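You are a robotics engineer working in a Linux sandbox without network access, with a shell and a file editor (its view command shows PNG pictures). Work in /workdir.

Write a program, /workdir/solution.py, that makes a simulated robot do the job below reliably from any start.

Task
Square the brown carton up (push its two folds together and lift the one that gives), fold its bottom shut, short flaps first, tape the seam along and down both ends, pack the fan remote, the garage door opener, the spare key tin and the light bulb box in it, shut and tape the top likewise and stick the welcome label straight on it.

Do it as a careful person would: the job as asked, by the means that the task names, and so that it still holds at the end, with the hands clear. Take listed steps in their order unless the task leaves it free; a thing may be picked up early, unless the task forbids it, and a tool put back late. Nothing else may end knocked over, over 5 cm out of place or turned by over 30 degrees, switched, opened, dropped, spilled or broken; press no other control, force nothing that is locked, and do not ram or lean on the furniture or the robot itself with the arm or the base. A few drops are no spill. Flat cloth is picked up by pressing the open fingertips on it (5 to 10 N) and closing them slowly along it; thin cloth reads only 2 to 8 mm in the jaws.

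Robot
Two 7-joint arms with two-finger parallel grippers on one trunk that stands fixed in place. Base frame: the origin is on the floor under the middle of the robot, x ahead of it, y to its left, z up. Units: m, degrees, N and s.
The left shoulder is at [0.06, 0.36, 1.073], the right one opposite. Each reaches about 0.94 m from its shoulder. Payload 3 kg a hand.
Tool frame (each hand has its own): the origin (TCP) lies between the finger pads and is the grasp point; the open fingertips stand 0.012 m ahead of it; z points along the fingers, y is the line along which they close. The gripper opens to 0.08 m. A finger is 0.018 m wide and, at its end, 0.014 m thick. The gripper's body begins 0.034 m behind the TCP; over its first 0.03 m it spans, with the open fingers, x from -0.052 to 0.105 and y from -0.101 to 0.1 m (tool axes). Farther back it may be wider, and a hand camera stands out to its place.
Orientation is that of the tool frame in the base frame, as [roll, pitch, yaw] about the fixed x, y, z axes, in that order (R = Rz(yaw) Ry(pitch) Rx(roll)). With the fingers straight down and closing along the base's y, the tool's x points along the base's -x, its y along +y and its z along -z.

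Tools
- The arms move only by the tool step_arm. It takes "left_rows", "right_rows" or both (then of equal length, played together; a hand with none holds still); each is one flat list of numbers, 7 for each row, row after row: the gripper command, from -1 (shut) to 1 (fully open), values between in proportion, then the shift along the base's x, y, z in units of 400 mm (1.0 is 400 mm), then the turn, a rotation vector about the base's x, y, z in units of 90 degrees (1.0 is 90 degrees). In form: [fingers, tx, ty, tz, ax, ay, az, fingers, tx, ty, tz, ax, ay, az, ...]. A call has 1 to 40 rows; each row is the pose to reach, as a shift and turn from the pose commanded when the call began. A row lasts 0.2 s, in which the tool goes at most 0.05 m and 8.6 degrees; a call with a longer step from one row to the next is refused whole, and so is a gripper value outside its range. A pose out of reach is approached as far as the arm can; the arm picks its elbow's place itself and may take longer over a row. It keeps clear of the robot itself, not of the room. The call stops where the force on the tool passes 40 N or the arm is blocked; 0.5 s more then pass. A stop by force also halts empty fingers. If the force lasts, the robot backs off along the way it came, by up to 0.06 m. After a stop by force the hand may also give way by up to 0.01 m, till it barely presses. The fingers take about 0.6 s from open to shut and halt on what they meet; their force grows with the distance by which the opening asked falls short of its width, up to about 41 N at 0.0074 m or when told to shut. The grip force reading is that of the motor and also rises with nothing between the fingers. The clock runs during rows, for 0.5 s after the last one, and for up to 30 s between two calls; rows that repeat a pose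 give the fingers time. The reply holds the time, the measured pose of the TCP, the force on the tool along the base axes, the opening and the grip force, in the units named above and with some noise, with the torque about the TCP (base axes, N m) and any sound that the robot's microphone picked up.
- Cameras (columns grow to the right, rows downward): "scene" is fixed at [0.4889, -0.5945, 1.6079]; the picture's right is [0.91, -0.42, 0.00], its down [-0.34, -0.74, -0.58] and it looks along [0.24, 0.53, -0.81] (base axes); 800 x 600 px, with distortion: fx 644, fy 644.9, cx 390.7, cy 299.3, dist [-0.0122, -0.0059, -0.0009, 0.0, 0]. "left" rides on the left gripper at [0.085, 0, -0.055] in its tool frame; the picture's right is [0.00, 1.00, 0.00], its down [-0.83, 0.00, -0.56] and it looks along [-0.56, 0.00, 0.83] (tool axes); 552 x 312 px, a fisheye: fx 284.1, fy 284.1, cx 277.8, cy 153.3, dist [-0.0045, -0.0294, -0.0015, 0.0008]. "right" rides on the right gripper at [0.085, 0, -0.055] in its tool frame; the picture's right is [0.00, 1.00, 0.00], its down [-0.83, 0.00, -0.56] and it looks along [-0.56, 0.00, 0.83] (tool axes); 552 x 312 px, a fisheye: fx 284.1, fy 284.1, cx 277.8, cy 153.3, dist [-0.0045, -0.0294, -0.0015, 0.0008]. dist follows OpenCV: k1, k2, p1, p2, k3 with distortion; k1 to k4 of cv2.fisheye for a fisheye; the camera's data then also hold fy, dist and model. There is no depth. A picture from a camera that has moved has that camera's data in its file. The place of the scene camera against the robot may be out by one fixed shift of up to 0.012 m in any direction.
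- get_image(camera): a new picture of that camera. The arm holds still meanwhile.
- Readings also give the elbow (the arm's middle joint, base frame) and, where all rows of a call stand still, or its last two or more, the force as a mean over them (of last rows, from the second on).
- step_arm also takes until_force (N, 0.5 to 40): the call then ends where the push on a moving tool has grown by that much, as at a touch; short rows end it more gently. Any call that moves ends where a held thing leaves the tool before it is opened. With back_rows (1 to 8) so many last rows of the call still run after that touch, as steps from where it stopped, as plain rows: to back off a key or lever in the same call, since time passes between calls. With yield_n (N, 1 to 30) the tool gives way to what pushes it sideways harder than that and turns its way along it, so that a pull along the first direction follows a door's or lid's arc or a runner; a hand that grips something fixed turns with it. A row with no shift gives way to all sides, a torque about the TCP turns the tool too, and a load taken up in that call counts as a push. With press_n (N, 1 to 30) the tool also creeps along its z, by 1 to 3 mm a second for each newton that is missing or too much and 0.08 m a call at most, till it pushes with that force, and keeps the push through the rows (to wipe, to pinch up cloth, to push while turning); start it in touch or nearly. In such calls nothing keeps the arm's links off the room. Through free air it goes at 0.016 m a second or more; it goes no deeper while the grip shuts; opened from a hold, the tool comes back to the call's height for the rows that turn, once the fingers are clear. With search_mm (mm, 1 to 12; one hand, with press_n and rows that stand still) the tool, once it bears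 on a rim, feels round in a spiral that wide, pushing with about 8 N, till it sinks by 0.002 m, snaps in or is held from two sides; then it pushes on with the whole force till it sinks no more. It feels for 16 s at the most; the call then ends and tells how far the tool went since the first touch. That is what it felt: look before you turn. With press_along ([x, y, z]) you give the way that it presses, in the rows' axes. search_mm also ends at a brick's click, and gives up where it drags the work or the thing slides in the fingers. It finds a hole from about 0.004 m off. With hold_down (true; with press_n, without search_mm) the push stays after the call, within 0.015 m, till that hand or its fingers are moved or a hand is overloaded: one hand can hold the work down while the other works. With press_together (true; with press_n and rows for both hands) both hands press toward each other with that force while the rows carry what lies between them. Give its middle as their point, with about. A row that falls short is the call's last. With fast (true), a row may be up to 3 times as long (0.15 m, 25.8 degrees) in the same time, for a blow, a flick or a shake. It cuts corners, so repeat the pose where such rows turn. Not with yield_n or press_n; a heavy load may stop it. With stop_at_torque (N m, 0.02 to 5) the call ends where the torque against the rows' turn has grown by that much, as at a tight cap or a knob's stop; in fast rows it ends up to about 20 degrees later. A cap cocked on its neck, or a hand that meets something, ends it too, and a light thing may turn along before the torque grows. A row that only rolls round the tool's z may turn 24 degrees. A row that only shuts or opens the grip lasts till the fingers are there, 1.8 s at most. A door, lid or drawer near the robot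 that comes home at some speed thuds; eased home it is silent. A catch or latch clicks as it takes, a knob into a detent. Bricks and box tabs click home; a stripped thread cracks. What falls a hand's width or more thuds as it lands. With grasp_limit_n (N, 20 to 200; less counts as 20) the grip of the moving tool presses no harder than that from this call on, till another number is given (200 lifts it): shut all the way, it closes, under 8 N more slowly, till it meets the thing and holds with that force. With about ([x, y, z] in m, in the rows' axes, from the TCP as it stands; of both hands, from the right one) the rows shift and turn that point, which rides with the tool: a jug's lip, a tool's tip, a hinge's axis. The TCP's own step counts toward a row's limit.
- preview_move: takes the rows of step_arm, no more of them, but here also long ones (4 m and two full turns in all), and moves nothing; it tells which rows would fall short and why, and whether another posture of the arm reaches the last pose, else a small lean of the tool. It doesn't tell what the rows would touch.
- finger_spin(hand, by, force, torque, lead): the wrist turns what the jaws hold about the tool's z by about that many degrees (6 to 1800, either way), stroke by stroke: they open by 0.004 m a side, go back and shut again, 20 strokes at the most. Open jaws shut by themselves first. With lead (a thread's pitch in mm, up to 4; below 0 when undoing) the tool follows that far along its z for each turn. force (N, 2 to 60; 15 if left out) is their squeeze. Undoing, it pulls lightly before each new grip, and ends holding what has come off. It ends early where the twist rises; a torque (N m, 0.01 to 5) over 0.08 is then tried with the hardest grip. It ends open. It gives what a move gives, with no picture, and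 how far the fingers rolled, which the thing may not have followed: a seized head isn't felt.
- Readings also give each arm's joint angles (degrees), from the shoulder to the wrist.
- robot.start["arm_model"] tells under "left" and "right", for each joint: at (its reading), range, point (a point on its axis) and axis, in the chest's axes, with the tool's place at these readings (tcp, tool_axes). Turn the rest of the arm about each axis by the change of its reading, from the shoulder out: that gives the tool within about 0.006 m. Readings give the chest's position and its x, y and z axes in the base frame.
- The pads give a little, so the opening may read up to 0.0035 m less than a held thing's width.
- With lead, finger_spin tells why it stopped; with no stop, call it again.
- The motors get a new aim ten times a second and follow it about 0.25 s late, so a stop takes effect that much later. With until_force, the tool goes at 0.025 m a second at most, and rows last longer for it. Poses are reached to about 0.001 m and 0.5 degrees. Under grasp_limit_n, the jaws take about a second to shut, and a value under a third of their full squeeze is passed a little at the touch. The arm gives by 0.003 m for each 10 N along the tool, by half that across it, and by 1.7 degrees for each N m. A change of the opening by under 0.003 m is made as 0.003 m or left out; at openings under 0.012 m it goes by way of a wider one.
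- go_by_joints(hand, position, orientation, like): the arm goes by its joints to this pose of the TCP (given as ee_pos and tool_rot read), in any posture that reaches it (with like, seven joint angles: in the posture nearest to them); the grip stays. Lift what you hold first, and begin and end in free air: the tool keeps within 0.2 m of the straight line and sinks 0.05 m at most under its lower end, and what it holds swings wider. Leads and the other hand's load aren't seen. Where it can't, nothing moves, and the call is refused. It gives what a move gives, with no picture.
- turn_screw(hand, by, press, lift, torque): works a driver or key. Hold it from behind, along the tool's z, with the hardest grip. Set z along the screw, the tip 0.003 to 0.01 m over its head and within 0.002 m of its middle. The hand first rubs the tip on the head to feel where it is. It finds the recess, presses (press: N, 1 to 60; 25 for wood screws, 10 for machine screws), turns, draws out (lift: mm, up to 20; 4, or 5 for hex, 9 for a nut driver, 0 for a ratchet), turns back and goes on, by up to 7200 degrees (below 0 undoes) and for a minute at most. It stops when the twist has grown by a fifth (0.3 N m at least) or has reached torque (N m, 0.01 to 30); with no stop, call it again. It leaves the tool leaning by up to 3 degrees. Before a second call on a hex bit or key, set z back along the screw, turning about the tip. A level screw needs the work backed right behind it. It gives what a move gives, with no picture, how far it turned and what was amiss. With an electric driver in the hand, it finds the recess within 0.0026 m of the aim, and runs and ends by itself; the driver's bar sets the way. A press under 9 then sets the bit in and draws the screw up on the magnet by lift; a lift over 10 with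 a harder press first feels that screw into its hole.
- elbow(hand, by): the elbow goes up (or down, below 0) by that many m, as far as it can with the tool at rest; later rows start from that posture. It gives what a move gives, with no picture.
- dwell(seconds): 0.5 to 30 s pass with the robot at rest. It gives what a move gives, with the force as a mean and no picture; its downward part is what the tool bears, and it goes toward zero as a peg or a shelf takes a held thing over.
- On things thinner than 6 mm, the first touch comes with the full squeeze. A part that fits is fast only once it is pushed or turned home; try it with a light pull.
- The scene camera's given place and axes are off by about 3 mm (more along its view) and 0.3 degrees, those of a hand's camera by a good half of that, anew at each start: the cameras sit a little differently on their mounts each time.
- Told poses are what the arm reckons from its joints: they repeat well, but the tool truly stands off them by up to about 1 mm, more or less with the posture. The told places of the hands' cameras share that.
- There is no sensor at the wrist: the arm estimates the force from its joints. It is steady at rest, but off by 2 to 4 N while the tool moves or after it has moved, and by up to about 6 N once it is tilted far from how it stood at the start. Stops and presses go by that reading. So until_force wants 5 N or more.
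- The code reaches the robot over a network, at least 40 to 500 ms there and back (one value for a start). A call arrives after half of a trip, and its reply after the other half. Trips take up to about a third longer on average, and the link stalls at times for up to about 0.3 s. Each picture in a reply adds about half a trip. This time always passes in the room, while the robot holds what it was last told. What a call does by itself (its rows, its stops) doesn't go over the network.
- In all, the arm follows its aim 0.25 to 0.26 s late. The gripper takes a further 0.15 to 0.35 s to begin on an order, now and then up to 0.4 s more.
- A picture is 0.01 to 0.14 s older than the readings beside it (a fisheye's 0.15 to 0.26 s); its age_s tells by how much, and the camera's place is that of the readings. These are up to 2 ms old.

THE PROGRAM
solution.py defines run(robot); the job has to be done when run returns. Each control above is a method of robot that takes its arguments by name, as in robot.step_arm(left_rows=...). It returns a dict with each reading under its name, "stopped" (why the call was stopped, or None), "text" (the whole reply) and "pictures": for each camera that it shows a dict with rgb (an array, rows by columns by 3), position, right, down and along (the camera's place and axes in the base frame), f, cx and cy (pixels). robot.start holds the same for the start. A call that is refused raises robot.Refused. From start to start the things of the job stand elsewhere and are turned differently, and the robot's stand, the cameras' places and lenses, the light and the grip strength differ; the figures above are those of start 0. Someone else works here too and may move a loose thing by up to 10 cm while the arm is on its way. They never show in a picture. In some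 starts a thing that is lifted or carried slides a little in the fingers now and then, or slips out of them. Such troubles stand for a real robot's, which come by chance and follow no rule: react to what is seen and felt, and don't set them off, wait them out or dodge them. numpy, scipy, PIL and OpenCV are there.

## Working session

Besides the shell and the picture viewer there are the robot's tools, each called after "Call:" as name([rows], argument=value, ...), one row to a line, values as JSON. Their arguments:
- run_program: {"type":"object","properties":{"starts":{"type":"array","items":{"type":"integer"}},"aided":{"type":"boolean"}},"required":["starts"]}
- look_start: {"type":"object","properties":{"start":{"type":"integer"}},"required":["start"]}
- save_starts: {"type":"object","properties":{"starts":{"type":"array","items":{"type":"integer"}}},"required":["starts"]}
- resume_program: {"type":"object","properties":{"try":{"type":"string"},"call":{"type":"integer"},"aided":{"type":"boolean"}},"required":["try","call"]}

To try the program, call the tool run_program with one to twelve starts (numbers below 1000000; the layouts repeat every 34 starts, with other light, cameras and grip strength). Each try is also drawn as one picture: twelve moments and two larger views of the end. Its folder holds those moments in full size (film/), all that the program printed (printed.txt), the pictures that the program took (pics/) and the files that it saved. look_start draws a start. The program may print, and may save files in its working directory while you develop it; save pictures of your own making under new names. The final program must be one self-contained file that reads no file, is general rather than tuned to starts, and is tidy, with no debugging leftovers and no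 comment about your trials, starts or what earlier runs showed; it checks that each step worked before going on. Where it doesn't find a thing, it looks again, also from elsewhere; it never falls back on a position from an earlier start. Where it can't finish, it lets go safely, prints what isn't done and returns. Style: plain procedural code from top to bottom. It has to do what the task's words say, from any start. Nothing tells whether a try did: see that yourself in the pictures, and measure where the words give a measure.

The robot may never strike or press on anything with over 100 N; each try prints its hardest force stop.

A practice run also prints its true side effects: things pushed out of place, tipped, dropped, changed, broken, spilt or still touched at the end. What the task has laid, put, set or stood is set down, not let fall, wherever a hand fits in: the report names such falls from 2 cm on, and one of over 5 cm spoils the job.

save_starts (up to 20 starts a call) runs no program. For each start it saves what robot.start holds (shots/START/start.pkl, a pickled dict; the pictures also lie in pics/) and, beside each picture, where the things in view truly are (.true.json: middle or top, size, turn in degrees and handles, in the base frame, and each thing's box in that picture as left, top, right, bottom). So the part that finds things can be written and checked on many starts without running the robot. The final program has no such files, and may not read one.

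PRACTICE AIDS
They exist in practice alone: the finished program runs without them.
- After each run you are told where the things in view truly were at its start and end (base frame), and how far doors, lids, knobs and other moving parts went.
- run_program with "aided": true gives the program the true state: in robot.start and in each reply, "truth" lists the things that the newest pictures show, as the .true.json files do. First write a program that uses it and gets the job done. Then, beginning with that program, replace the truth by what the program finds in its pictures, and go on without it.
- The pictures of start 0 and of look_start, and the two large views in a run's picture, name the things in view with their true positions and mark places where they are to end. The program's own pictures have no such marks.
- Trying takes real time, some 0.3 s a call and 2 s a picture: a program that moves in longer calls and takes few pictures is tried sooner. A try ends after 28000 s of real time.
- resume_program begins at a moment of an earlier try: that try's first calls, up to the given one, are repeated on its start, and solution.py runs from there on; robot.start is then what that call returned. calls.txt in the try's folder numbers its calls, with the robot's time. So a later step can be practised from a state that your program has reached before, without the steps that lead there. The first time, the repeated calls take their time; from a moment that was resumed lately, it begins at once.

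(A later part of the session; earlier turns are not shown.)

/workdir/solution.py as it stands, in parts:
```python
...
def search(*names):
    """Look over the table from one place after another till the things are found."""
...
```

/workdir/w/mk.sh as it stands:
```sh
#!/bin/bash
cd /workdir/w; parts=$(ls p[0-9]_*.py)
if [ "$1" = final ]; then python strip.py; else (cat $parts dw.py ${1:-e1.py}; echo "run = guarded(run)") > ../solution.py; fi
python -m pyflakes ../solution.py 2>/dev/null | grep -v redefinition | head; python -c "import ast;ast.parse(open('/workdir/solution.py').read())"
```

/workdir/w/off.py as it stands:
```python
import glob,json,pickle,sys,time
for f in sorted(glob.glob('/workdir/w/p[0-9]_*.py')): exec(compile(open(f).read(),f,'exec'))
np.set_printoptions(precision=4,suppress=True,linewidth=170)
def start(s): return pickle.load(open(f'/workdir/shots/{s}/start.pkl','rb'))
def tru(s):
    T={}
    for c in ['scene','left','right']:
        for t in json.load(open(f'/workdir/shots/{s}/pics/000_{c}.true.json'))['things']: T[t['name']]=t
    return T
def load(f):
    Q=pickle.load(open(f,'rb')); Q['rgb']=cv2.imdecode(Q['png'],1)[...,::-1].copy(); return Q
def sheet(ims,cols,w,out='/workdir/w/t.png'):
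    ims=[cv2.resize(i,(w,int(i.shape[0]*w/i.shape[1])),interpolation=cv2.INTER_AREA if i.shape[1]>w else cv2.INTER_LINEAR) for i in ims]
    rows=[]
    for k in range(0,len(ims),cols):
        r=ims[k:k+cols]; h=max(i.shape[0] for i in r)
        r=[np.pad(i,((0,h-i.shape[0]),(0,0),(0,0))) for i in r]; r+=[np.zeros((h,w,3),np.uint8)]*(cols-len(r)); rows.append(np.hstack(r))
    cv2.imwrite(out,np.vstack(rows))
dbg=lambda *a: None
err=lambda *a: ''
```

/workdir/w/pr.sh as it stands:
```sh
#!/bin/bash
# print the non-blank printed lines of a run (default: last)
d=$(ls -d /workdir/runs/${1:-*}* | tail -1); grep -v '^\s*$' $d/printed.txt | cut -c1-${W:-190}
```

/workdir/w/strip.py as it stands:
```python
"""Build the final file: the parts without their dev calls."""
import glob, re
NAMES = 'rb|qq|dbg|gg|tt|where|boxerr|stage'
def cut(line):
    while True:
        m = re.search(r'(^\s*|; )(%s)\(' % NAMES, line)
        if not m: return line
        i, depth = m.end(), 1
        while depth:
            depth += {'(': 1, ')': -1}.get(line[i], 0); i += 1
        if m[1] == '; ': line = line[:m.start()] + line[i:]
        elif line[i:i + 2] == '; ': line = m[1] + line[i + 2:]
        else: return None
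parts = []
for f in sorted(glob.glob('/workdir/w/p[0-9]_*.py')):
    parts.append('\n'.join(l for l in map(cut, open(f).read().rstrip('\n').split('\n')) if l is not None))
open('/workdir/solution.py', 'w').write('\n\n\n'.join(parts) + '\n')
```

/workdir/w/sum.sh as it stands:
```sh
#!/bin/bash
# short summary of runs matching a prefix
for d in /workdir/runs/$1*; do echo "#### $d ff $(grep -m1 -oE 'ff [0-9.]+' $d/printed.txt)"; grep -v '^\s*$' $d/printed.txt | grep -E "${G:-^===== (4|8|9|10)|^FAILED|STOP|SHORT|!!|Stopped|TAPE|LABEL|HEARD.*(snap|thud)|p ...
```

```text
   locate tape gun sure 0.98 [ 0.6687 -0.4878] 7.4 err [1.7 0.2] 0.4 z0.769 tilt 0
The carton is packed, taped and labelled.

start 246: the program ran to its end; ended at 1583 s after 606 calls; force stops 0; side effects: none; picture: runs/130_start246/film.png
truly, at the start (base frame, m): brown carton middle [0.619, -0.122, 0.742], turned -75.0 degrees; fan remote middle [0.628, 0.153, 0.75], turned -2.0 degrees; brown carton inside top [0.576, -0.134, 0.823], turned -75.0 degrees; garage door opener middle [0.51, 0.198, 0.75], turned 69.0 degrees; spare key tin middle [0.556, 0.056, 0.752], turned -43.0 degrees; light bulb box middle [0.713, 0.216, 0.759], turned -176.0 degrees; welcome label middle [0.759, 0.098, 0.815], turned -85.0 degrees; brown carton back bottom flap middle [0.573, -0.301, 0.751], turned to 0.0 degrees (shut 90.0, open 0.0); globe bulb middle [0.53, 0.488, 0.772], turned -90.0 degrees; brown carton right bottom flap middle [0.585, -0.329, 0.745], turned to -0.0 degrees (shut 90.0, open 0.0); brown carton front bottom flap middle [0.531, -0.146, 0.742], turned to 0.0 degrees (shut 90.0, open 0.0); brown carton left bottom flap middle [0.527, -0.116, 0.748], turned to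 0.0 degrees (shut 90.0, open 0.0); brown carton back wall middle [0.661, -0.277, 0.751], turned to 178.0 degrees (shut 90.0, open 0.0); finial nut middle [0.53, 0.532, 0.774], turned -90.0 degrees; brown carton right wall middle [0.669, -0.306, 0.745], turned to 2.0 degrees (shut 90.0, open 0.0); label feeder middle [0.785, 0.1, 0.777], turned -85.0 degrees
truly, at the end (base frame, m): brown carton middle [0.599, -0.159, 0.792], turned 9.0 degrees; welcome label middle [0.607, -0.199, 0.845], turned -82.0 degrees; brown carton back top flap middle [0.619, -0.28, 0.843], turned to 90.3 degrees (shut 90.0, open 0.0); red tape gun middle [0.635, -0.463, 0.769], turned 1.0 degrees; brown carton back wall middle [0.625, -0.321, 0.792], turned to 90.7 degrees (shut 90.0, open 0.0); brown carton left top flap middle [0.541, -0.25, 0.838], turned to 91.0 degrees (shut 90.0, open 0.0); brown carton right top flap middle [0.682, -0.23, 0.839], turned to 90.9 degrees (shut 90.0, open 0.0); brown carton front top flap middle [0.605, -0.199, 0.843], turned to 90.3 degrees (shut 90.0, open 0.0); brown carton left wall middle [0.501, -0.257, 0.792], turned to 89.3 degrees (shut 90.0, open 0.0); brown carton right wall middle [0.722, -0.223, 0.792], turned to 89.3 degrees (shut 90.0, open 0.0); globe bulb middle [0.53, 0.488, 0.772], turned -90.0 degrees; finial nut middle [0.53, 0.532, 0.774], turned -90.0 degrees; center post middle [0.53, 0.575, 0.791], turned -90.0 degrees
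truly, parts that move: brown carton back bottom flap turns from 90 (shut) to 0 (open) degrees: 0 at the start, 0 to 90.4 on the way, 90 at the end; brown carton right bottom flap turns from 90 (shut) to 0 (open) degrees: -0 at the start, -0 to 150.7 on the way, 89.8 at the end; brown carton front bottom flap turns from 90 (shut) to 0 (open) degrees: 0 at the start, -0.2 to 90.4 on the way, 90 at the end; brown carton left bottom flap turns from 90 (shut) to 0 (open) degrees: 0 at the start, 0 to 151.3 on the way, 89.8 at the end; brown carton back wall turns from 90 (shut) to 0 (open) degrees: 178 at the start, 45.1 to 178 on the way, 90.7 at the end; brown carton right wall turns from 90 (shut) to 0 (open) degrees: 2 at the start, 2 to 134.9 on the way, 89.3 at the end; brown carton left wall turns from 90 (shut) to 0 (open) degrees: 2 at the start, 2 to 134.9 on the way, 89.3 at the end; brown carton left top flap turns from 90 (shut) to 0 (open) degrees: 0 at the start, 0 to 151.5 on the way, 91 at the end
.607, -0.199, 0.845], 'size': [0.076, 0.114, 0.0], 'yaw': -82.0, 'tilt': 0, 'foot_top_z': [0.844, 0.845]}
===== 10 putting the tape gun back t1574 call 603
  pic 120 right
   locate tape gun sure 0.99 [ 0.6362 -0.4638] 1.4 err [ 1.2 -0.8] 0.4 z0.769 tilt 0
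The carton is packed, taped and labelled.

start 247: the program ran to its end; ended at 1170 s after 507 calls; force stops 0; side effects: none; picture: runs/130_start247/film.png
truly, at the start (base frame, m): brown carton middle [0.673, -0.236, 0.742], turned -126.0 degrees; fan remote middle [0.514, -0.064, 0.75], turned 180.0 degrees; brown carton inside top [0.637, -0.21, 0.823], turned -126.0 degrees; garage door opener middle [0.521, 0.061, 0.75], turned -102.0 degrees; spare key tin middle [0.664, -0.022, 0.752], turned -152.0 degrees; light bulb box middle [0.624, 0.107, 0.759], turned 64.0 degrees; welcome label middle [0.788, 0.017, 0.815], turned -120.0 degrees; brown carton back bottom flap middle [0.506, -0.312, 0.751], turned to 0.0 degrees (shut 90.0, open 0.0); brown carton right bottom flap middle [0.491, -0.339, 0.745], turned to -0.0 degrees (shut 90.0, open 0.0); brown carton front bottom flap middle [0.599, -0.182, 0.742], turned to 0.0 degrees (shut 90.0, open 0.0); brown carton back wall middle [0.58, -0.366, 0.751], turned to 178.0 degrees (shut 90.0, open 0.0); brown carton left bottom flap middle [0.62, -0.16, 0.748], turned to 0.0 degrees (shut 90.0, open 0.0); brown carton right wall middle [0.562, -0.39, 0.745], turned to 2.0 degrees (shut 90.0, open 0.0); brown carton left wall middle [0.691, -0.211, 0.748], turned to 2.0 degrees (shut 90.0, open 0.0); label feeder middle [0.811, 0.004, 0.777], turned -120.0 degrees; brown carton back top flap middle [0.654, -0.419, 0.751], turned to 0.0 degrees (shut 90.0, open 0.0)
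truly, at the end (base frame, m): brown carton middle [0.601, -0.158, 0.792], turned 10.0 degrees; welcome label middle [0.611, -0.198, 0.845], turned -79.0 degrees; red tape gun middle [0.663, -0.591, 0.769], turned 19.0 degrees; brown carton back wall middle [0.627, -0.32, 0.792], turned to 88.8 degrees (shut 90.0, open 0.0); brown carton back top flap middle [0.62, -0.28, 0.843], turned to 90.2 degrees (shut 90.0, open 0.0); brown carton left top flap middle [0.544, -0.253, 0.839], turned to 90.3 degrees (shut 90.0, open 0.0); brown carton right top flap middle [0.684, -0.225, 0.839], turned to 90.3 degrees (shut 90.0, open 0.0); brown carton left wall middle [0.504, -0.259, 0.792], turned to 91.2 degrees (shut 90.0, open 0.0); brown carton back bottom flap middle [0.62, -0.28, 0.742], turned to 90.0 degrees (shut 90.0, open 0.0); brown carton front top flap middle [0.608, -0.198, 0.843], turned to 90.3 degrees (shut 90.0, open 0.0); carton leaflet middle [0.963, -0.392, 0.873], turned -87.0 degrees; brown carton right wall middle [0.724, -0.219, 0.792], turned to 91.2 degrees (shut 90.0, open 0.0)
truly, parts that move: brown carton back bottom flap turns from 90 (shut) to 0 (open) degrees: 0 at the start, -0.1 to 90.4 on the way, 90 at the end; brown carton right bottom flap turns from 90 (shut) to 0 (open) degrees: -0 at the start, -0 to 151.1 on the way, 89.8 at the end; brown carton front bottom flap turns from 90 (shut) to 0 (open) degrees: 0 at the start, -0.2 to 90.4 on the way, 90 at the end; brown carton back wall turns from 90 (shut) to 0 (open) degrees: 178 at the start, 45 to 178 on the way, 88.8 at the end; brown carton left bottom flap turns from 90 (shut) to 0 (open) degrees: 0 at the start, 0 to 151.4 on the way, 89.8 at the end; brown carton right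 wall turns from 90 (shut) to 0 (open) degrees: 2 at the start, 2 to 135 on the way, 91.2 at the end; brown carton left wall turns from 90 (shut) to 0 (open) degrees: 2 at the start, 2 to 135 on the way, 91.2 at the end; brown carton back top flap turns from 90 (shut) to 0 (open) degrees: 0 at the start, -17.4 to 90.4 on the way, 90.2 at the end
611, -0.198, 0.845], 'size': [0.076, 0.114, 0.0], 'yaw': -79.0, 'tilt': 0, 'foot_top_z': [0.844, 0.845]}
===== 10 putting the tape gun back t1163 call 504
  pic 98 right
   locate tape gun sure 0.98 [ 0.6623 -0.592 ] 18.9 err [-0.7 -1. ] -0.1 z0.769 tilt 0
The carton is packed, taped and labelled.

start 248: the program ran to its end; ended at 1231 s after 522 calls; force stops 0; side effects: none; picture: runs/130_start248/film.png
truly, at the start (base frame, m): brown carton middle [0.749, -0.214, 0.742], turned -90.0 degrees; fan remote middle [0.611, 0.053, 0.75], turned -176.0 degrees; brown carton inside top [0.704, -0.214, 0.823], turned -90.0 degrees; garage door opener middle [0.721, 0.132, 0.75], turned 4.0 degrees; spare key tin middle [0.73, -0.043, 0.752], turned 5.0 degrees; light bulb box middle [0.619, -0.012, 0.759], turned -3.0 degrees; welcome label middle [0.854, 0.008, 0.815], turned -97.0 degrees; globe bulb middle [0.63, 0.388, 0.772], turned -90.0 degrees; finial nut middle [0.63, 0.432, 0.774], turned -90.0 degrees; center post middle [0.63, 0.475, 0.791], turned -90.0 degrees; small parts holder middle [0.63, 0.475, 0.75], turned -90.0 degrees; trim ring middle [0.63, 0.518, 0.764], turned -90.0 degrees; light plate middle [0.77, 0.475, 0.751], turned -90.0 degrees; brown carton front bottom flap middle [0.658, -0.214, 0.742], turned to 0.0 degrees (shut 90.0, open 0.0); brown carton left bottom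 flap middle [0.662, -0.184, 0.748], turned to 0.0 degrees (shut 90.0, open 0.0); brown carton back bottom flap middle [0.657, -0.374, 0.751], turned to 0.0 degrees (shut 90.0, open 0.0)
truly, at the end (base frame, m): brown carton middle [0.602, -0.154, 0.792], turned 9.0 degrees; welcome label middle [0.61, -0.192, 0.845], turned -81.0 degrees; red tape gun middle [0.718, -0.573, 0.769], turned 6.0 degrees; brown carton back top flap middle [0.621, -0.275, 0.843], turned to 90.3 degrees (shut 90.0, open 0.0); brown carton back wall middle [0.627, -0.316, 0.792], turned to 90.2 degrees (shut 90.0, open 0.0)
truly, parts that move: brown carton front bottom flap turns from 90 (shut) to 0 (open) degrees: 0 at the start, -0.1 to 90.3 on the way, 90 at the end; brown carton left bottom flap turns from 90 (shut) to 0 (open) degrees: 0 at the start, 0 to 150.7 on the way, 89.8 at the end; brown carton back bottom flap turns from 90 (shut) to 0 (open) degrees: 0 at the start, -0.3 to 90.3 on the way, 90.1 at the end; brown carton right bottom flap turns from 90 (shut) to 0 (open) degrees: -0 at the start, -0 to 150.8 on the way, 89.8 at the end; brown carton back wall turns from 90 (shut) to 0 (open) degrees: 178 at the start, 45.2 to 178 on the way, 90.2 at the end; brown carton right wall turns from 90 (shut) to 0 (open) degrees: 2 at the start, 2 to 134.8 on the way, 89.8 at the end; brown carton left wall turns from 90 (shut) to 0 (open) degrees: 2 at the start, 2 to 134.8 on the way, 89.8 at the end; brown carton left top flap turns from 90 (shut) to 0 (open) degrees: 0 at the start, -0.1 to 151.7 on the way, 90.9 at the end
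0.61, -0.192, 0.845], 'size': [0.076, 0.114, 0.0], 'yaw': -81.0, 'tilt': 0, 'foot_top_z': [0.844, 0.845]}
===== 10 putting the tape gun back t1219 call 517
  pic 102 right
   locate tape gun sure 0.87 [ 0.7175 -0.5725] 6.3 err [-0.5  0.5] 0.3 z0.769 tilt 0
The carton is packed, taped and labelled.

start 249: the program ran to its end; ended at 1588 s after 613 calls; force stops 0; side effects: none; picture: runs/130_start249/film.png
truly, at the start (base frame, m): brown carton middle [0.7, -0.153, 0.742], turned -95.0 degrees; fan remote middle [0.606, 0.086, 0.75], turned 87.0 degrees; brown carton inside top [0.656, -0.149, 0.823], turned -95.0 degrees; garage door opener middle [0.57, 0.24, 0.75], turned 5.0 degrees; spare key tin middle [0.729, 0.047, 0.752], turned 1.0 degrees; light bulb box middle [0.763, 0.153, 0.759], turned 1.0 degrees; welcome label middle [0.881, 0.12, 0.815], turned -82.0 degrees; brown carton back bottom flap middle [0.595, -0.304, 0.751], turned to 0.0 degrees (shut 90.0, open 0.0); brown carton right bottom flap middle [0.596, -0.335, 0.745], turned to -0.0 degrees (shut 90.0, open 0.0); globe bulb middle [0.63, 0.488, 0.772], turned -90.0 degrees; brown carton back wall middle [0.686, -0.312, 0.751], turned to 178.0 degrees (shut 90.0, open 0.0); brown carton front bottom flap middle [0.609, -0.145, 0.742], turned to 0.0 degrees (shut 90.0, open 0.0); brown carton right wall middle [0.683, -0.343, 0.745], turned to 2.0 degrees (shut 90.0, open 0.0); brown carton left bottom flap middle [0.616, -0.115, 0.748], turned to 0.0 degrees (shut 90.0, open 0.0); finial nut middle [0.63, 0.532, 0.774], turned -90.0 degrees; brown carton left wall middle [0.703, -0.123, 0.748], turned to 2.0 degrees (shut 90.0, open 0.0)
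truly, at the end (base frame, m): brown carton middle [0.599, -0.149, 0.792], turned 8.0 degrees; welcome label middle [0.605, -0.191, 0.845], turned -81.0 degrees; red tape gun middle [0.792, -0.502, 0.769], turned 11.0 degrees; brown carton back top flap middle [0.615, -0.271, 0.843], turned to 90.3 degrees (shut 90.0, open 0.0); brown carton back wall middle [0.621, -0.312, 0.792], turned to 89.6 degrees (shut 90.0, open 0.0); brown carton right top flap middle [0.68, -0.22, 0.839], turned to 90.3 degrees (shut 90.0, open 0.0); brown carton left top flap middle [0.539, -0.241, 0.838], turned to 91.0 degrees (shut 90.0, open 0.0); brown carton right wall middle [0.72, -0.215, 0.792], turned to 90.4 degrees (shut 90.0, open 0.0); brown carton front top flap middle [0.604, -0.19, 0.843], turned to 90.3 degrees (shut 90.0, open 0.0); brown carton back bottom flap middle [0.615, -0.271, 0.742], turned to 90.0 degrees (shut 90.0, open 0.0); brown carton left wall middle [0.499, -0.246, 0.792], turned to 90.4 degrees (shut 90.0, open 0.0); globe bulb middle [0.63, 0.488, 0.772], turned -90.0 degrees
truly, parts that move: brown carton back bottom flap turns from 90 (shut) to 0 (open) degrees: 0 at the start, 0 to 90.4 on the way, 90 at the end; brown carton right bottom flap turns from 90 (shut) to 0 (open) degrees: -0 at the start, -0 to 147.3 on the way, 89.8 at the end; brown carton back wall turns from 90 (shut) to 0 (open) degrees: 178 at the start, 45.5 to 178 on the way, 89.6 at the end; brown carton front bottom flap turns from 90 (shut) to 0 (open) degrees: 0 at the start, 0 to 90.4 on the way, 90 at the end; brown carton right wall turns from 90 (shut) to 0 (open) degrees: 2 at the start, 2 to 134.5 on the way, 90.4 at the end; brown carton left bottom flap turns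 from 90 (shut) to 0 (open) degrees: 0 at the start, 0 to 150.9 on the way, 89.8 at the end; brown carton left wall turns from 90 (shut) to 0 (open) degrees: 2 at the start, 2 to 134.5 on the way, 90.4 at the end; brown carton right top flap turns from 90 (shut) to 0 (open) degrees: -0 at the start, -0.3 to 150.1 on the way, 90.3 at the end
605, -0.191, 0.845], 'size': [0.076, 0.114, 0.0], 'yaw': -81.0, 'tilt': 0, 'foot_top_z': [0.844, 0.845]}
===== 10 putting the tape gun back t1581 call 610
  pic 124 right
   locate tape gun sure 0.86 [ 0.7901 -0.5022] 11.5 err [-1.9 -0.2] 0.5 z0.769 tilt 0
The carton is packed, taped and labelled.

start 250: the program ran to its end; ended at 1163 s after 502 calls; force stops 0; side effects: none; picture: runs/130_start250/film.png
truly, at the start (base frame, m): brown carton middle [0.526, -0.239, 0.742], turned -78.0 degrees; fan remote middle [0.507, -0.011, 0.75], turned -136.0 degrees; brown carton inside top [0.482, -0.249, 0.823], turned -78.0 degrees; garage door opener middle [0.487, 0.128, 0.75], turned -103.0 degrees; spare key tin middle [0.648, -0.039, 0.752], turned -28.0 degrees; light bulb box middle [0.613, 0.088, 0.759], turned -74.0 degrees; welcome label middle [0.8, 0.039, 0.815], turned -67.0 degrees; brown carton back wall middle [0.559, -0.396, 0.751], turned to 178.0 degrees (shut 90.0, open 0.0); brown carton back bottom flap middle [0.469, -0.415, 0.751], turned to 0.0 degrees (shut 90.0, open 0.0); brown carton right wall middle [0.565, -0.426, 0.745], turned to 2.0 degrees (shut 90.0, open 0.0); brown carton right bottom flap middle [0.479, -0.443, 0.745], turned to -0.0 degrees (shut 90.0, open 0.0); brown carton back top flap middle [0.648, -0.377, 0.751], turned to 0.0 degrees (shut 90.0, open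 0.0); brown carton front bottom flap middle [0.436, -0.258, 0.742], turned to 0.0 degrees (shut 90.0, open 0.0); brown carton left wall middle [0.519, -0.21, 0.748], turned to 2.0 degrees (shut 90.0, open 0.0); brown carton left bottom flap middle [0.434, -0.228, 0.748], turned to 0.0 degrees (shut 90.0, open 0.0); brown carton right top flap middle [0.65, -0.407, 0.745], turned to -0.0 degrees (shut 90.0, open 0.0)
truly, at the end (base frame, m): brown carton middle [0.603, -0.156, 0.792], turned 10.0 degrees; welcome label middle [0.61, -0.197, 0.845], turned -80.0 degrees; red tape gun middle [0.707, -0.563, 0.769], turned 16.0 degrees; brown carton back wall middle [0.628, -0.317, 0.792], turned to 89.3 degrees (shut 90.0, open 0.0); brown carton back top flap middle [0.621, -0.277, 0.843], turned to 90.3 degrees (shut 90.0, open 0.0); brown carton left top flap middle [0.546, -0.249, 0.839], turned to 90.3 degrees (shut 90.0, open 0.0); brown carton right top flap middle [0.686, -0.224, 0.839], turned to 90.0 degrees (shut 90.0, open 0.0); brown carton front top flap middle [0.61, -0.196, 0.843], turned to 90.3 degrees (shut 90.0, open 0.0); brown carton left wall middle [0.505, -0.255, 0.792], turned to 90.7 degrees (shut 90.0, open 0.0); brown carton right wall middle [0.726, -0.218, 0.792], turned to 90.7 degrees (shut 90.0, open 0.0)
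truly, parts that move: brown carton back wall turns from 90 (shut) to 0 (open) degrees: 178 at the start, 45 to 178 on the way, 89.3 at the end; brown carton back bottom flap turns from 90 (shut) to 0 (open) degrees: 0 at the start, -0.4 to 90.4 on the way, 90.1 at the end; brown carton right wall turns from 90 (shut) to 0 (open) degrees: 2 at the start, 2 to 135 on the way, 90.7 at the end; brown carton right bottom flap turns from 90 (shut) to 0 (open) degrees: -0 at the start, -0 to 150.9 on the way, 89.8 at the end; brown carton back top flap turns from 90 (shut) to 0 (open) degrees: 0 at the start, -16.5 to 90.4 on the way, 90.3 at the end; brown carton front bottom flap turns from 90 (shut) to 0 (open) degrees: 0 at the start, -0.4 to 90.4 on the way, 90 at the end; brown carton left wall turns from 90 (shut) to 0 (open) degrees: 2 at the start, 2 to 135 on the way, 90.7 at the end; brown carton left bottom flap turns from 90 (shut) to 0 (open) degrees: 0 at the start, 0 to 149.1 on the way, 89.8 at the end
 [0.61, -0.197, 0.845], 'size': [0.076, 0.114, 0.0], 'yaw': -80.0, 'tilt': 0, 'foot_top_z': [0.844, 0.845]}
===== 10 putting the tape gun back t1156 call 499
  pic 97 right
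   locate tape gun sure 0.97 [ 0.7103 -0.5625] 16.5 err [3.3 0.5] 0.5 z0.769 tilt 0
The carton is packed, taped and labelled.

start 251: the program ran to its end; ended at 1399 s after 601 calls; force stops 0; side effects: none; picture: runs/130_start251/film.png
truly, at the start (base frame, m): brown carton middle [0.665, -0.11, 0.742], turned -90.0 degrees; fan remote middle [0.566, 0.068, 0.75], turned -150.0 degrees; brown carton inside top [0.62, -0.11, 0.823], turned -90.0 degrees; garage door opener middle [0.513, 0.209, 0.75], turned -78.0 degrees; spare key tin middle [0.7, 0.07, 0.752], turned 2.0 degrees; light bulb box middle [0.695, 0.24, 0.759], turned 180.0 degrees; welcome label middle [0.805, 0.13, 0.815], turned -90.0 degrees; brown carton back bottom flap middle [0.574, -0.27, 0.751], turned to 0.0 degrees (shut 90.0, open 0.0); brown carton right bottom flap middle [0.578, -0.3, 0.745], turned to -0.0 degrees (shut 90.0, open 0.0); brown carton back wall middle [0.665, -0.27, 0.751], turned to 178.0 degrees (shut 90.0, open 0.0); brown carton right wall middle [0.665, -0.3, 0.745], turned to 2.0 degrees (shut 90.0, open 0.0); brown carton front bottom flap middle [0.574, -0.11, 0.742], turned to 0.0 degrees (shut 90.0, open 0.0); brown carton left bottom flap middle [0.578, -0.08, 0.748], turned to 0.0 degrees (shut 90.0, open 0.0); globe bulb middle [0.58, 0.488, 0.772], turned -90.0 degrees; brown carton left wall middle [0.665, -0.08, 0.748], turned to 2.0 degrees (shut 90.0, open 0.0); brown carton back top flap middle [0.756, -0.27, 0.751], turned to 0.0 degrees (shut 90.0, open 0.0)
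truly, at the end (base frame, m): brown carton middle [0.599, -0.158, 0.792], turned 9.0 degrees; welcome label middle [0.605, -0.201, 0.846], turned -81.0 degrees; brown carton back top flap middle [0.618, -0.279, 0.843], turned to 90.2 degrees (shut 90.0, open 0.0); red tape gun middle [0.692, -0.473, 0.769], turned 10.0 degrees; brown carton back wall middle [0.624, -0.32, 0.792], turned to 90.0 degrees (shut 90.0, open 0.0); brown carton left top flap middle [0.541, -0.25, 0.839], turned to 90.4 degrees (shut 90.0, open 0.0); brown carton right top flap middle [0.682, -0.228, 0.839], turned to 90.5 degrees (shut 90.0, open 0.0); brown carton front top flap middle [0.605, -0.198, 0.843], turned to 90.3 degrees (shut 90.0, open 0.0); brown carton back bottom flap middle [0.618, -0.279, 0.742], turned to 90.0 degrees (shut 90.0, open 0.0); brown carton left wall middle [0.501, -0.256, 0.792], turned to 90.0 degrees (shut 90.0, open 0.0); brown carton right wall middle [0.722, -0.222, 0.792], turned to 90.0 degrees (shut 90.0, open 0.0); globe bulb middle [0.58, 0.488, 0.772], turned -90.0 degrees; finial nut middle [0.58, 0.532, 0.774], turned -90.0 degrees
truly, parts that move: brown carton back bottom flap turns from 90 (shut) to 0 (open) degrees: 0 at the start, 0 to 90.4 on the way, 90 at the end; brown carton right bottom flap turns from 90 (shut) to 0 (open) degrees: -0 at the start, -0 to 150.6 on the way, 89.8 at the end; brown carton back wall turns from 90 (shut) to 0 (open) degrees: 178 at the start, 45.1 to 178 on the way, 90 at the end; brown carton right wall turns from 90 (shut) to 0 (open) degrees: 2 at the start, 2 to 134.9 on the way, 90 at the end; brown carton front bottom flap turns from 90 (shut) to 0 (open) degrees: 0 at the start, -0.3 to 90.4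 on the way, 90 at the end; brown carton left bottom flap turns from 90 (shut) to 0 (open) degrees: 0 at the start, 0 to 150.7 on the way, 89.8 at the end; brown carton left wall turns from 90 (shut) to 0 (open) degrees: 2 at the start, 2 to 134.9 on the way, 90 at the end; brown carton back top flap turns from 90 (shut) to 0 (open) degrees: 0 at the start, -16.4 to 90.4 on the way, 90.2 at the end
605, -0.201, 0.846], 'size': [0.076, 0.114, 0.0], 'yaw': -81.0, 'tilt': 0, 'foot_top_z': [0.844, 0.847]}
===== 10 putting the tape gun back t1392 call 598
  pic 124 right
   locate tape gun sure 0.94 [ 0.6927 -0.4742] 10.4 err [ 0.7 -1.2] 0.4 z0.769 tilt 0
The carton is packed, taped and labelled.
```

```bash
cd /workdir/w; G='^FAILED|STOP|SHORT|!!|Stopped|HEARD.*(snap, rip|thud)|TAPE' W=150 ./sum.sh 130 | sed -E 's/; the commanded.*//; s/#### .workdir.runs./# /' | grep -v 'TAPE \[1. 1. 1.\]'
```

```text
# 130_start240 ff ff 38.8
# 130_start241 ff ff 41.3
# 130_start242 ff ff 23.2
   HEARD t1212 heard: rip, snap, rip
# 130_start243 ff ff 42.2
# 130_start244 ff ff 23.2
   HEARD t333 heard: thud
   STOP stopped in row 7 (right hand): the held thing left the tool
FAILED Failed('the tape gun has slipped out of the fingers') ['tape:1434', 'tape_seam:1392', 'go:172', 'move:1793', 'move:163']
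FAILED Failed("the tape gun can't be set down") ['put_gun:971', 'set_down:691', 'need:29']
   STOP stopped in row 12 (right hand): the held thing left the tool
FAILED Failed('the tape gun has slipped out of the fingers') ['tape:1434', 'tape_seam:1427', 'go:172', 'move:1793', 'move:163']
# 130_start245 ff ff 26.3
FAILED Failed("the fan remote isn't in the fingers") ['fetch_and_put:1627', 'relay:1578', 'grip_item:1561', 'grip:680', 'need:29']
   HEARD t1113 heard: rip, snap, rip
   HEARD t1116 heard: snap, rip
# 130_start246 ff ff 25.2
   HEARD t378 heard: thud
   STOP stopped in row 13 (right hand): the held thing left the tool
FAILED Failed('the tape gun has slipped out of the fingers') ['tape:1434', 'tape_seam:1392', 'go:172', 'move:1793', 'move:163']
   STOP stopped in row 4 (right hand): the held thing left the tool
FAILED Failed('the light bulb box has slipped out of the fingers') ['fetch_and_put:1626', 'put_in_carton:1616', 'go:172', 'move:1793', 'move:163']
   HEARD t1434 heard: rip, snap, rip
# 130_start247 ff ff 41.0
# 130_start248 ff ff 41.3
FAILED Failed("the fan remote isn't under the fingers") ['fetch_and_put:1627', 'relay:1576', 'slide_item:1550', 'need:29']
# 130_start249 ff ff 24.2
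   STOP stopped in row 4 (right hand): the held thing left the tool
FAILED Failed('the tape gun has slipped out of the fingers') ['tape:1434', 'tape_seam:1392', 'go:172', 'move:1793', 'move:163']
   HEARD t1248 heard: thud
   STOP stopped in row 20 (right hand): the held thing left the tool
FAILED Failed('the tape gun has slipped out of the fingers') ['tape:1434', 'tape_seam:1427', 'go:172', 'move:1793', 'move:163']
# 130_start250 ff ff 31.9
# 130_start251 ff ff 22.7
   STOP stopped in row 5 (right hand): the held thing left the tool
FAILED Failed('the tape gun has slipped out of the fingers') ['tape:1434', 'tape_seam:1394', 'go:172', 'move:1793', 'move:163']
```

```bash
cd /workdir/w; for r in 130_start242 130_start245 130_start246 128_start234 128_start237 128_start238 128_start239; do echo "# $r"; W=400 ./pr.sh $r | sed -n '/===== 8/,/===== 9/p' | grep -E '^feel|^run|HEARD' | tail -11 | sed -E 's/\|l .*\|r/|r/; s/ t[0-9]+//; s/ +HEARD heard://; s/\|r \[([-0-9.]+), [-0-9.]+, ([-0-9.]+)\] F\[([-0-9.]+).*\]/x\1 z\2 F\3/' | tr '\n' ';'; echo; done
```

```text
# 130_start242
 rip, rip, rip, rip, rip;run x0.476 z1.04 F4.5 w0.0219;run x0.319 z0.919 F1.8 w0.0219; rip, rip;feel -0.0039 x0.33 z0.919 F-5.1 w0.0225; rip, snap, rip;run x0.334 z0.892 F-3.2 w0.0231;run x0.367 z0.933 F-0.8 w0.0231;run x0.388 z0.951 F-0.7 w0.0231; snap;run x0.402 z0.96 F-3.7 w0.0234;
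# 130_start245
 rip, rip, rip, rip;run x0.476 z1.032 F1.9 w0.0234; rip;run x0.322 z0.913 F0.7 w0.0222; rip;feel -0.0058 x0.334 z0.913 F-5.5 w0.0222; rip, snap, rip;run x0.337 z0.891 F-5.2 w0.023; snap, rip;run x0.371 z0.932 F-3.1 w0.023; snap;
# 130_start246
 rip, rip, rip, rip, rip;run x0.475 z1.035 F2.2 w0.0227;run x0.319 z0.916 F1.4 w0.022; rip;feel -0.0057 x0.332 z0.916 F-5.1 w0.0227; rip, snap, rip;run x0.335 z0.891 F-2.8 w0.023;run x0.369 z0.932 F-1.2 w0.0234;run x0.389 z0.948 F-0.3 w0.0234; snap;run x0.402 z0.958 F-1.1 w0.0238;
# 128_start234
run x0.698 z1.039 F1.5 w0.0218; rip, rip, rip, rip, rip;run x0.471 z1.036 F0.8 w0.0225;run x0.316 z0.916 F-0.4 w0.0218; rip, rip;feel -0.0049 x0.327 z0.916 F-4.4 w0.0221; rip;run x0.331 z0.892 F-5.6 w0.0227; snap, rip;run x0.364 z0.932 F-3.6 w0.023; snap;
# 128_start237
run x0.702 z1.04 F2.4 w0.0219; rip, rip, rip, rip, rip;run x0.476 z1.035 F1.0 w0.0234;run x0.32 z0.915 F-1.3 w0.0222; rip;feel -0.0041 x0.331 z0.915 F-6.4 w0.0222; rip;run x0.333 z0.891 F-5.6 w0.0225; snap, rip;run x0.366 z0.932 F-5.7 w0.0228; snap;
# 128_start238
run x0.7 z1.038 F4.9 w0.0218; rip, rip, rip, rip, rip;run x0.474 z1.036 F4.1 w0.0222;run x0.318 z0.916 F0.4 w0.0218; rip, rip;feel -0.0034 x0.328 z0.916 F-7.1 w0.0222; rip;run x0.332 z0.891 F-6.1 w0.0226; snap, rip, snap, rip;run x0.365 z0.932 F-0.6 w0.0229; snap;
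# 128_start239
run x0.702 z1.038 F3.7 w0.0219; rip, rip, rip, rip, rip;run x0.477 z1.036 F2.7 w0.0219;run x0.32 z0.915 F1.4 w0.0219; rip;feel -0.0028 x0.331 z0.915 F-4.6 w0.0219; rip;run x0.334 z0.891 F-6.3 w0.0223; snap, rip, snap, rip;run x0.367 z0.932 F-4.4 w0.0224; snap;
```

```bash
cd /workdir/w; python - <<'EOF'
import glob,re
for d in sorted(glob.glob('/workdir/runs/117_*')+glob.glob('/workdir/runs/12[08]_*')+glob.glob('/workdir/runs/130_*')):
    last=None; out=[]
    for l in open(d+'/printed.txt'):
        m=re.search(r'HEARD t\d+ heard: (.*)',l)
        if m:
            w=[x for x in m.group(1).strip().split(', ') if x in('rip','snap')]
            if w: last=w[-1]
        if l.startswith('TAPE'): out.append(last)
    if any(o!='snap' for o in out): print(d,out)
print('checked')
EOF
./mk.sh final; diff final_119.txt ../solution.py
```

```text
checked
962c962
<     reach("right", p + UP * 0.06, R, height=1.07, opening=0.06)
---
>     reach("right", p - R[:, 2] * 0.06, R, height=1.07, opening=0.06)
974c974
<     shift("right", UP * 0.1)
---
>     shift("right", -R[:, 2] * 0.1)
1396c1396
<     go("right", gun(start, 0), step=0.012)
---
>     go("right", gun(start, 7), step=0.012)
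1399,1400c1399,1400
<     for out in np.interp(S.reading["right_finger_force"], [20, 28], [-0.008, 0]) - vec(0, 0.005, 0.01):     # a weak grip gives more
<         run_along(*(gun(far + along * out - UP * down, 0) for down in (TAPE_END, TAPE_END - 0.014)), hold=1)
---
>     for tilt, deep in ((7, 0.002), (4, 0.007), (0, 0.012)):         # leaning, the gun adds its weight to a weak grip's push
>         run_along(*(gun(far - along * deep - UP * down, tilt) for down in (TAPE_END, TAPE_END - 0.014)), hold=1)
1403c1403
<         run_along(gun(start + UP * 0.014, 0), gun(start, 0))
---
>         run_along(gun(start + UP * 0.014, tilt), gun(start, tilt))
1405c1405
<     run_along(gun(far + along * out - UP * 0.005, 0))
---
>     run_along(gun(far - along * deep - UP * 0.005, tilt + 3))
```

```bash
cd /workdir/w; cp ../solution.py final_131.txt
```

```text
(no output)
```

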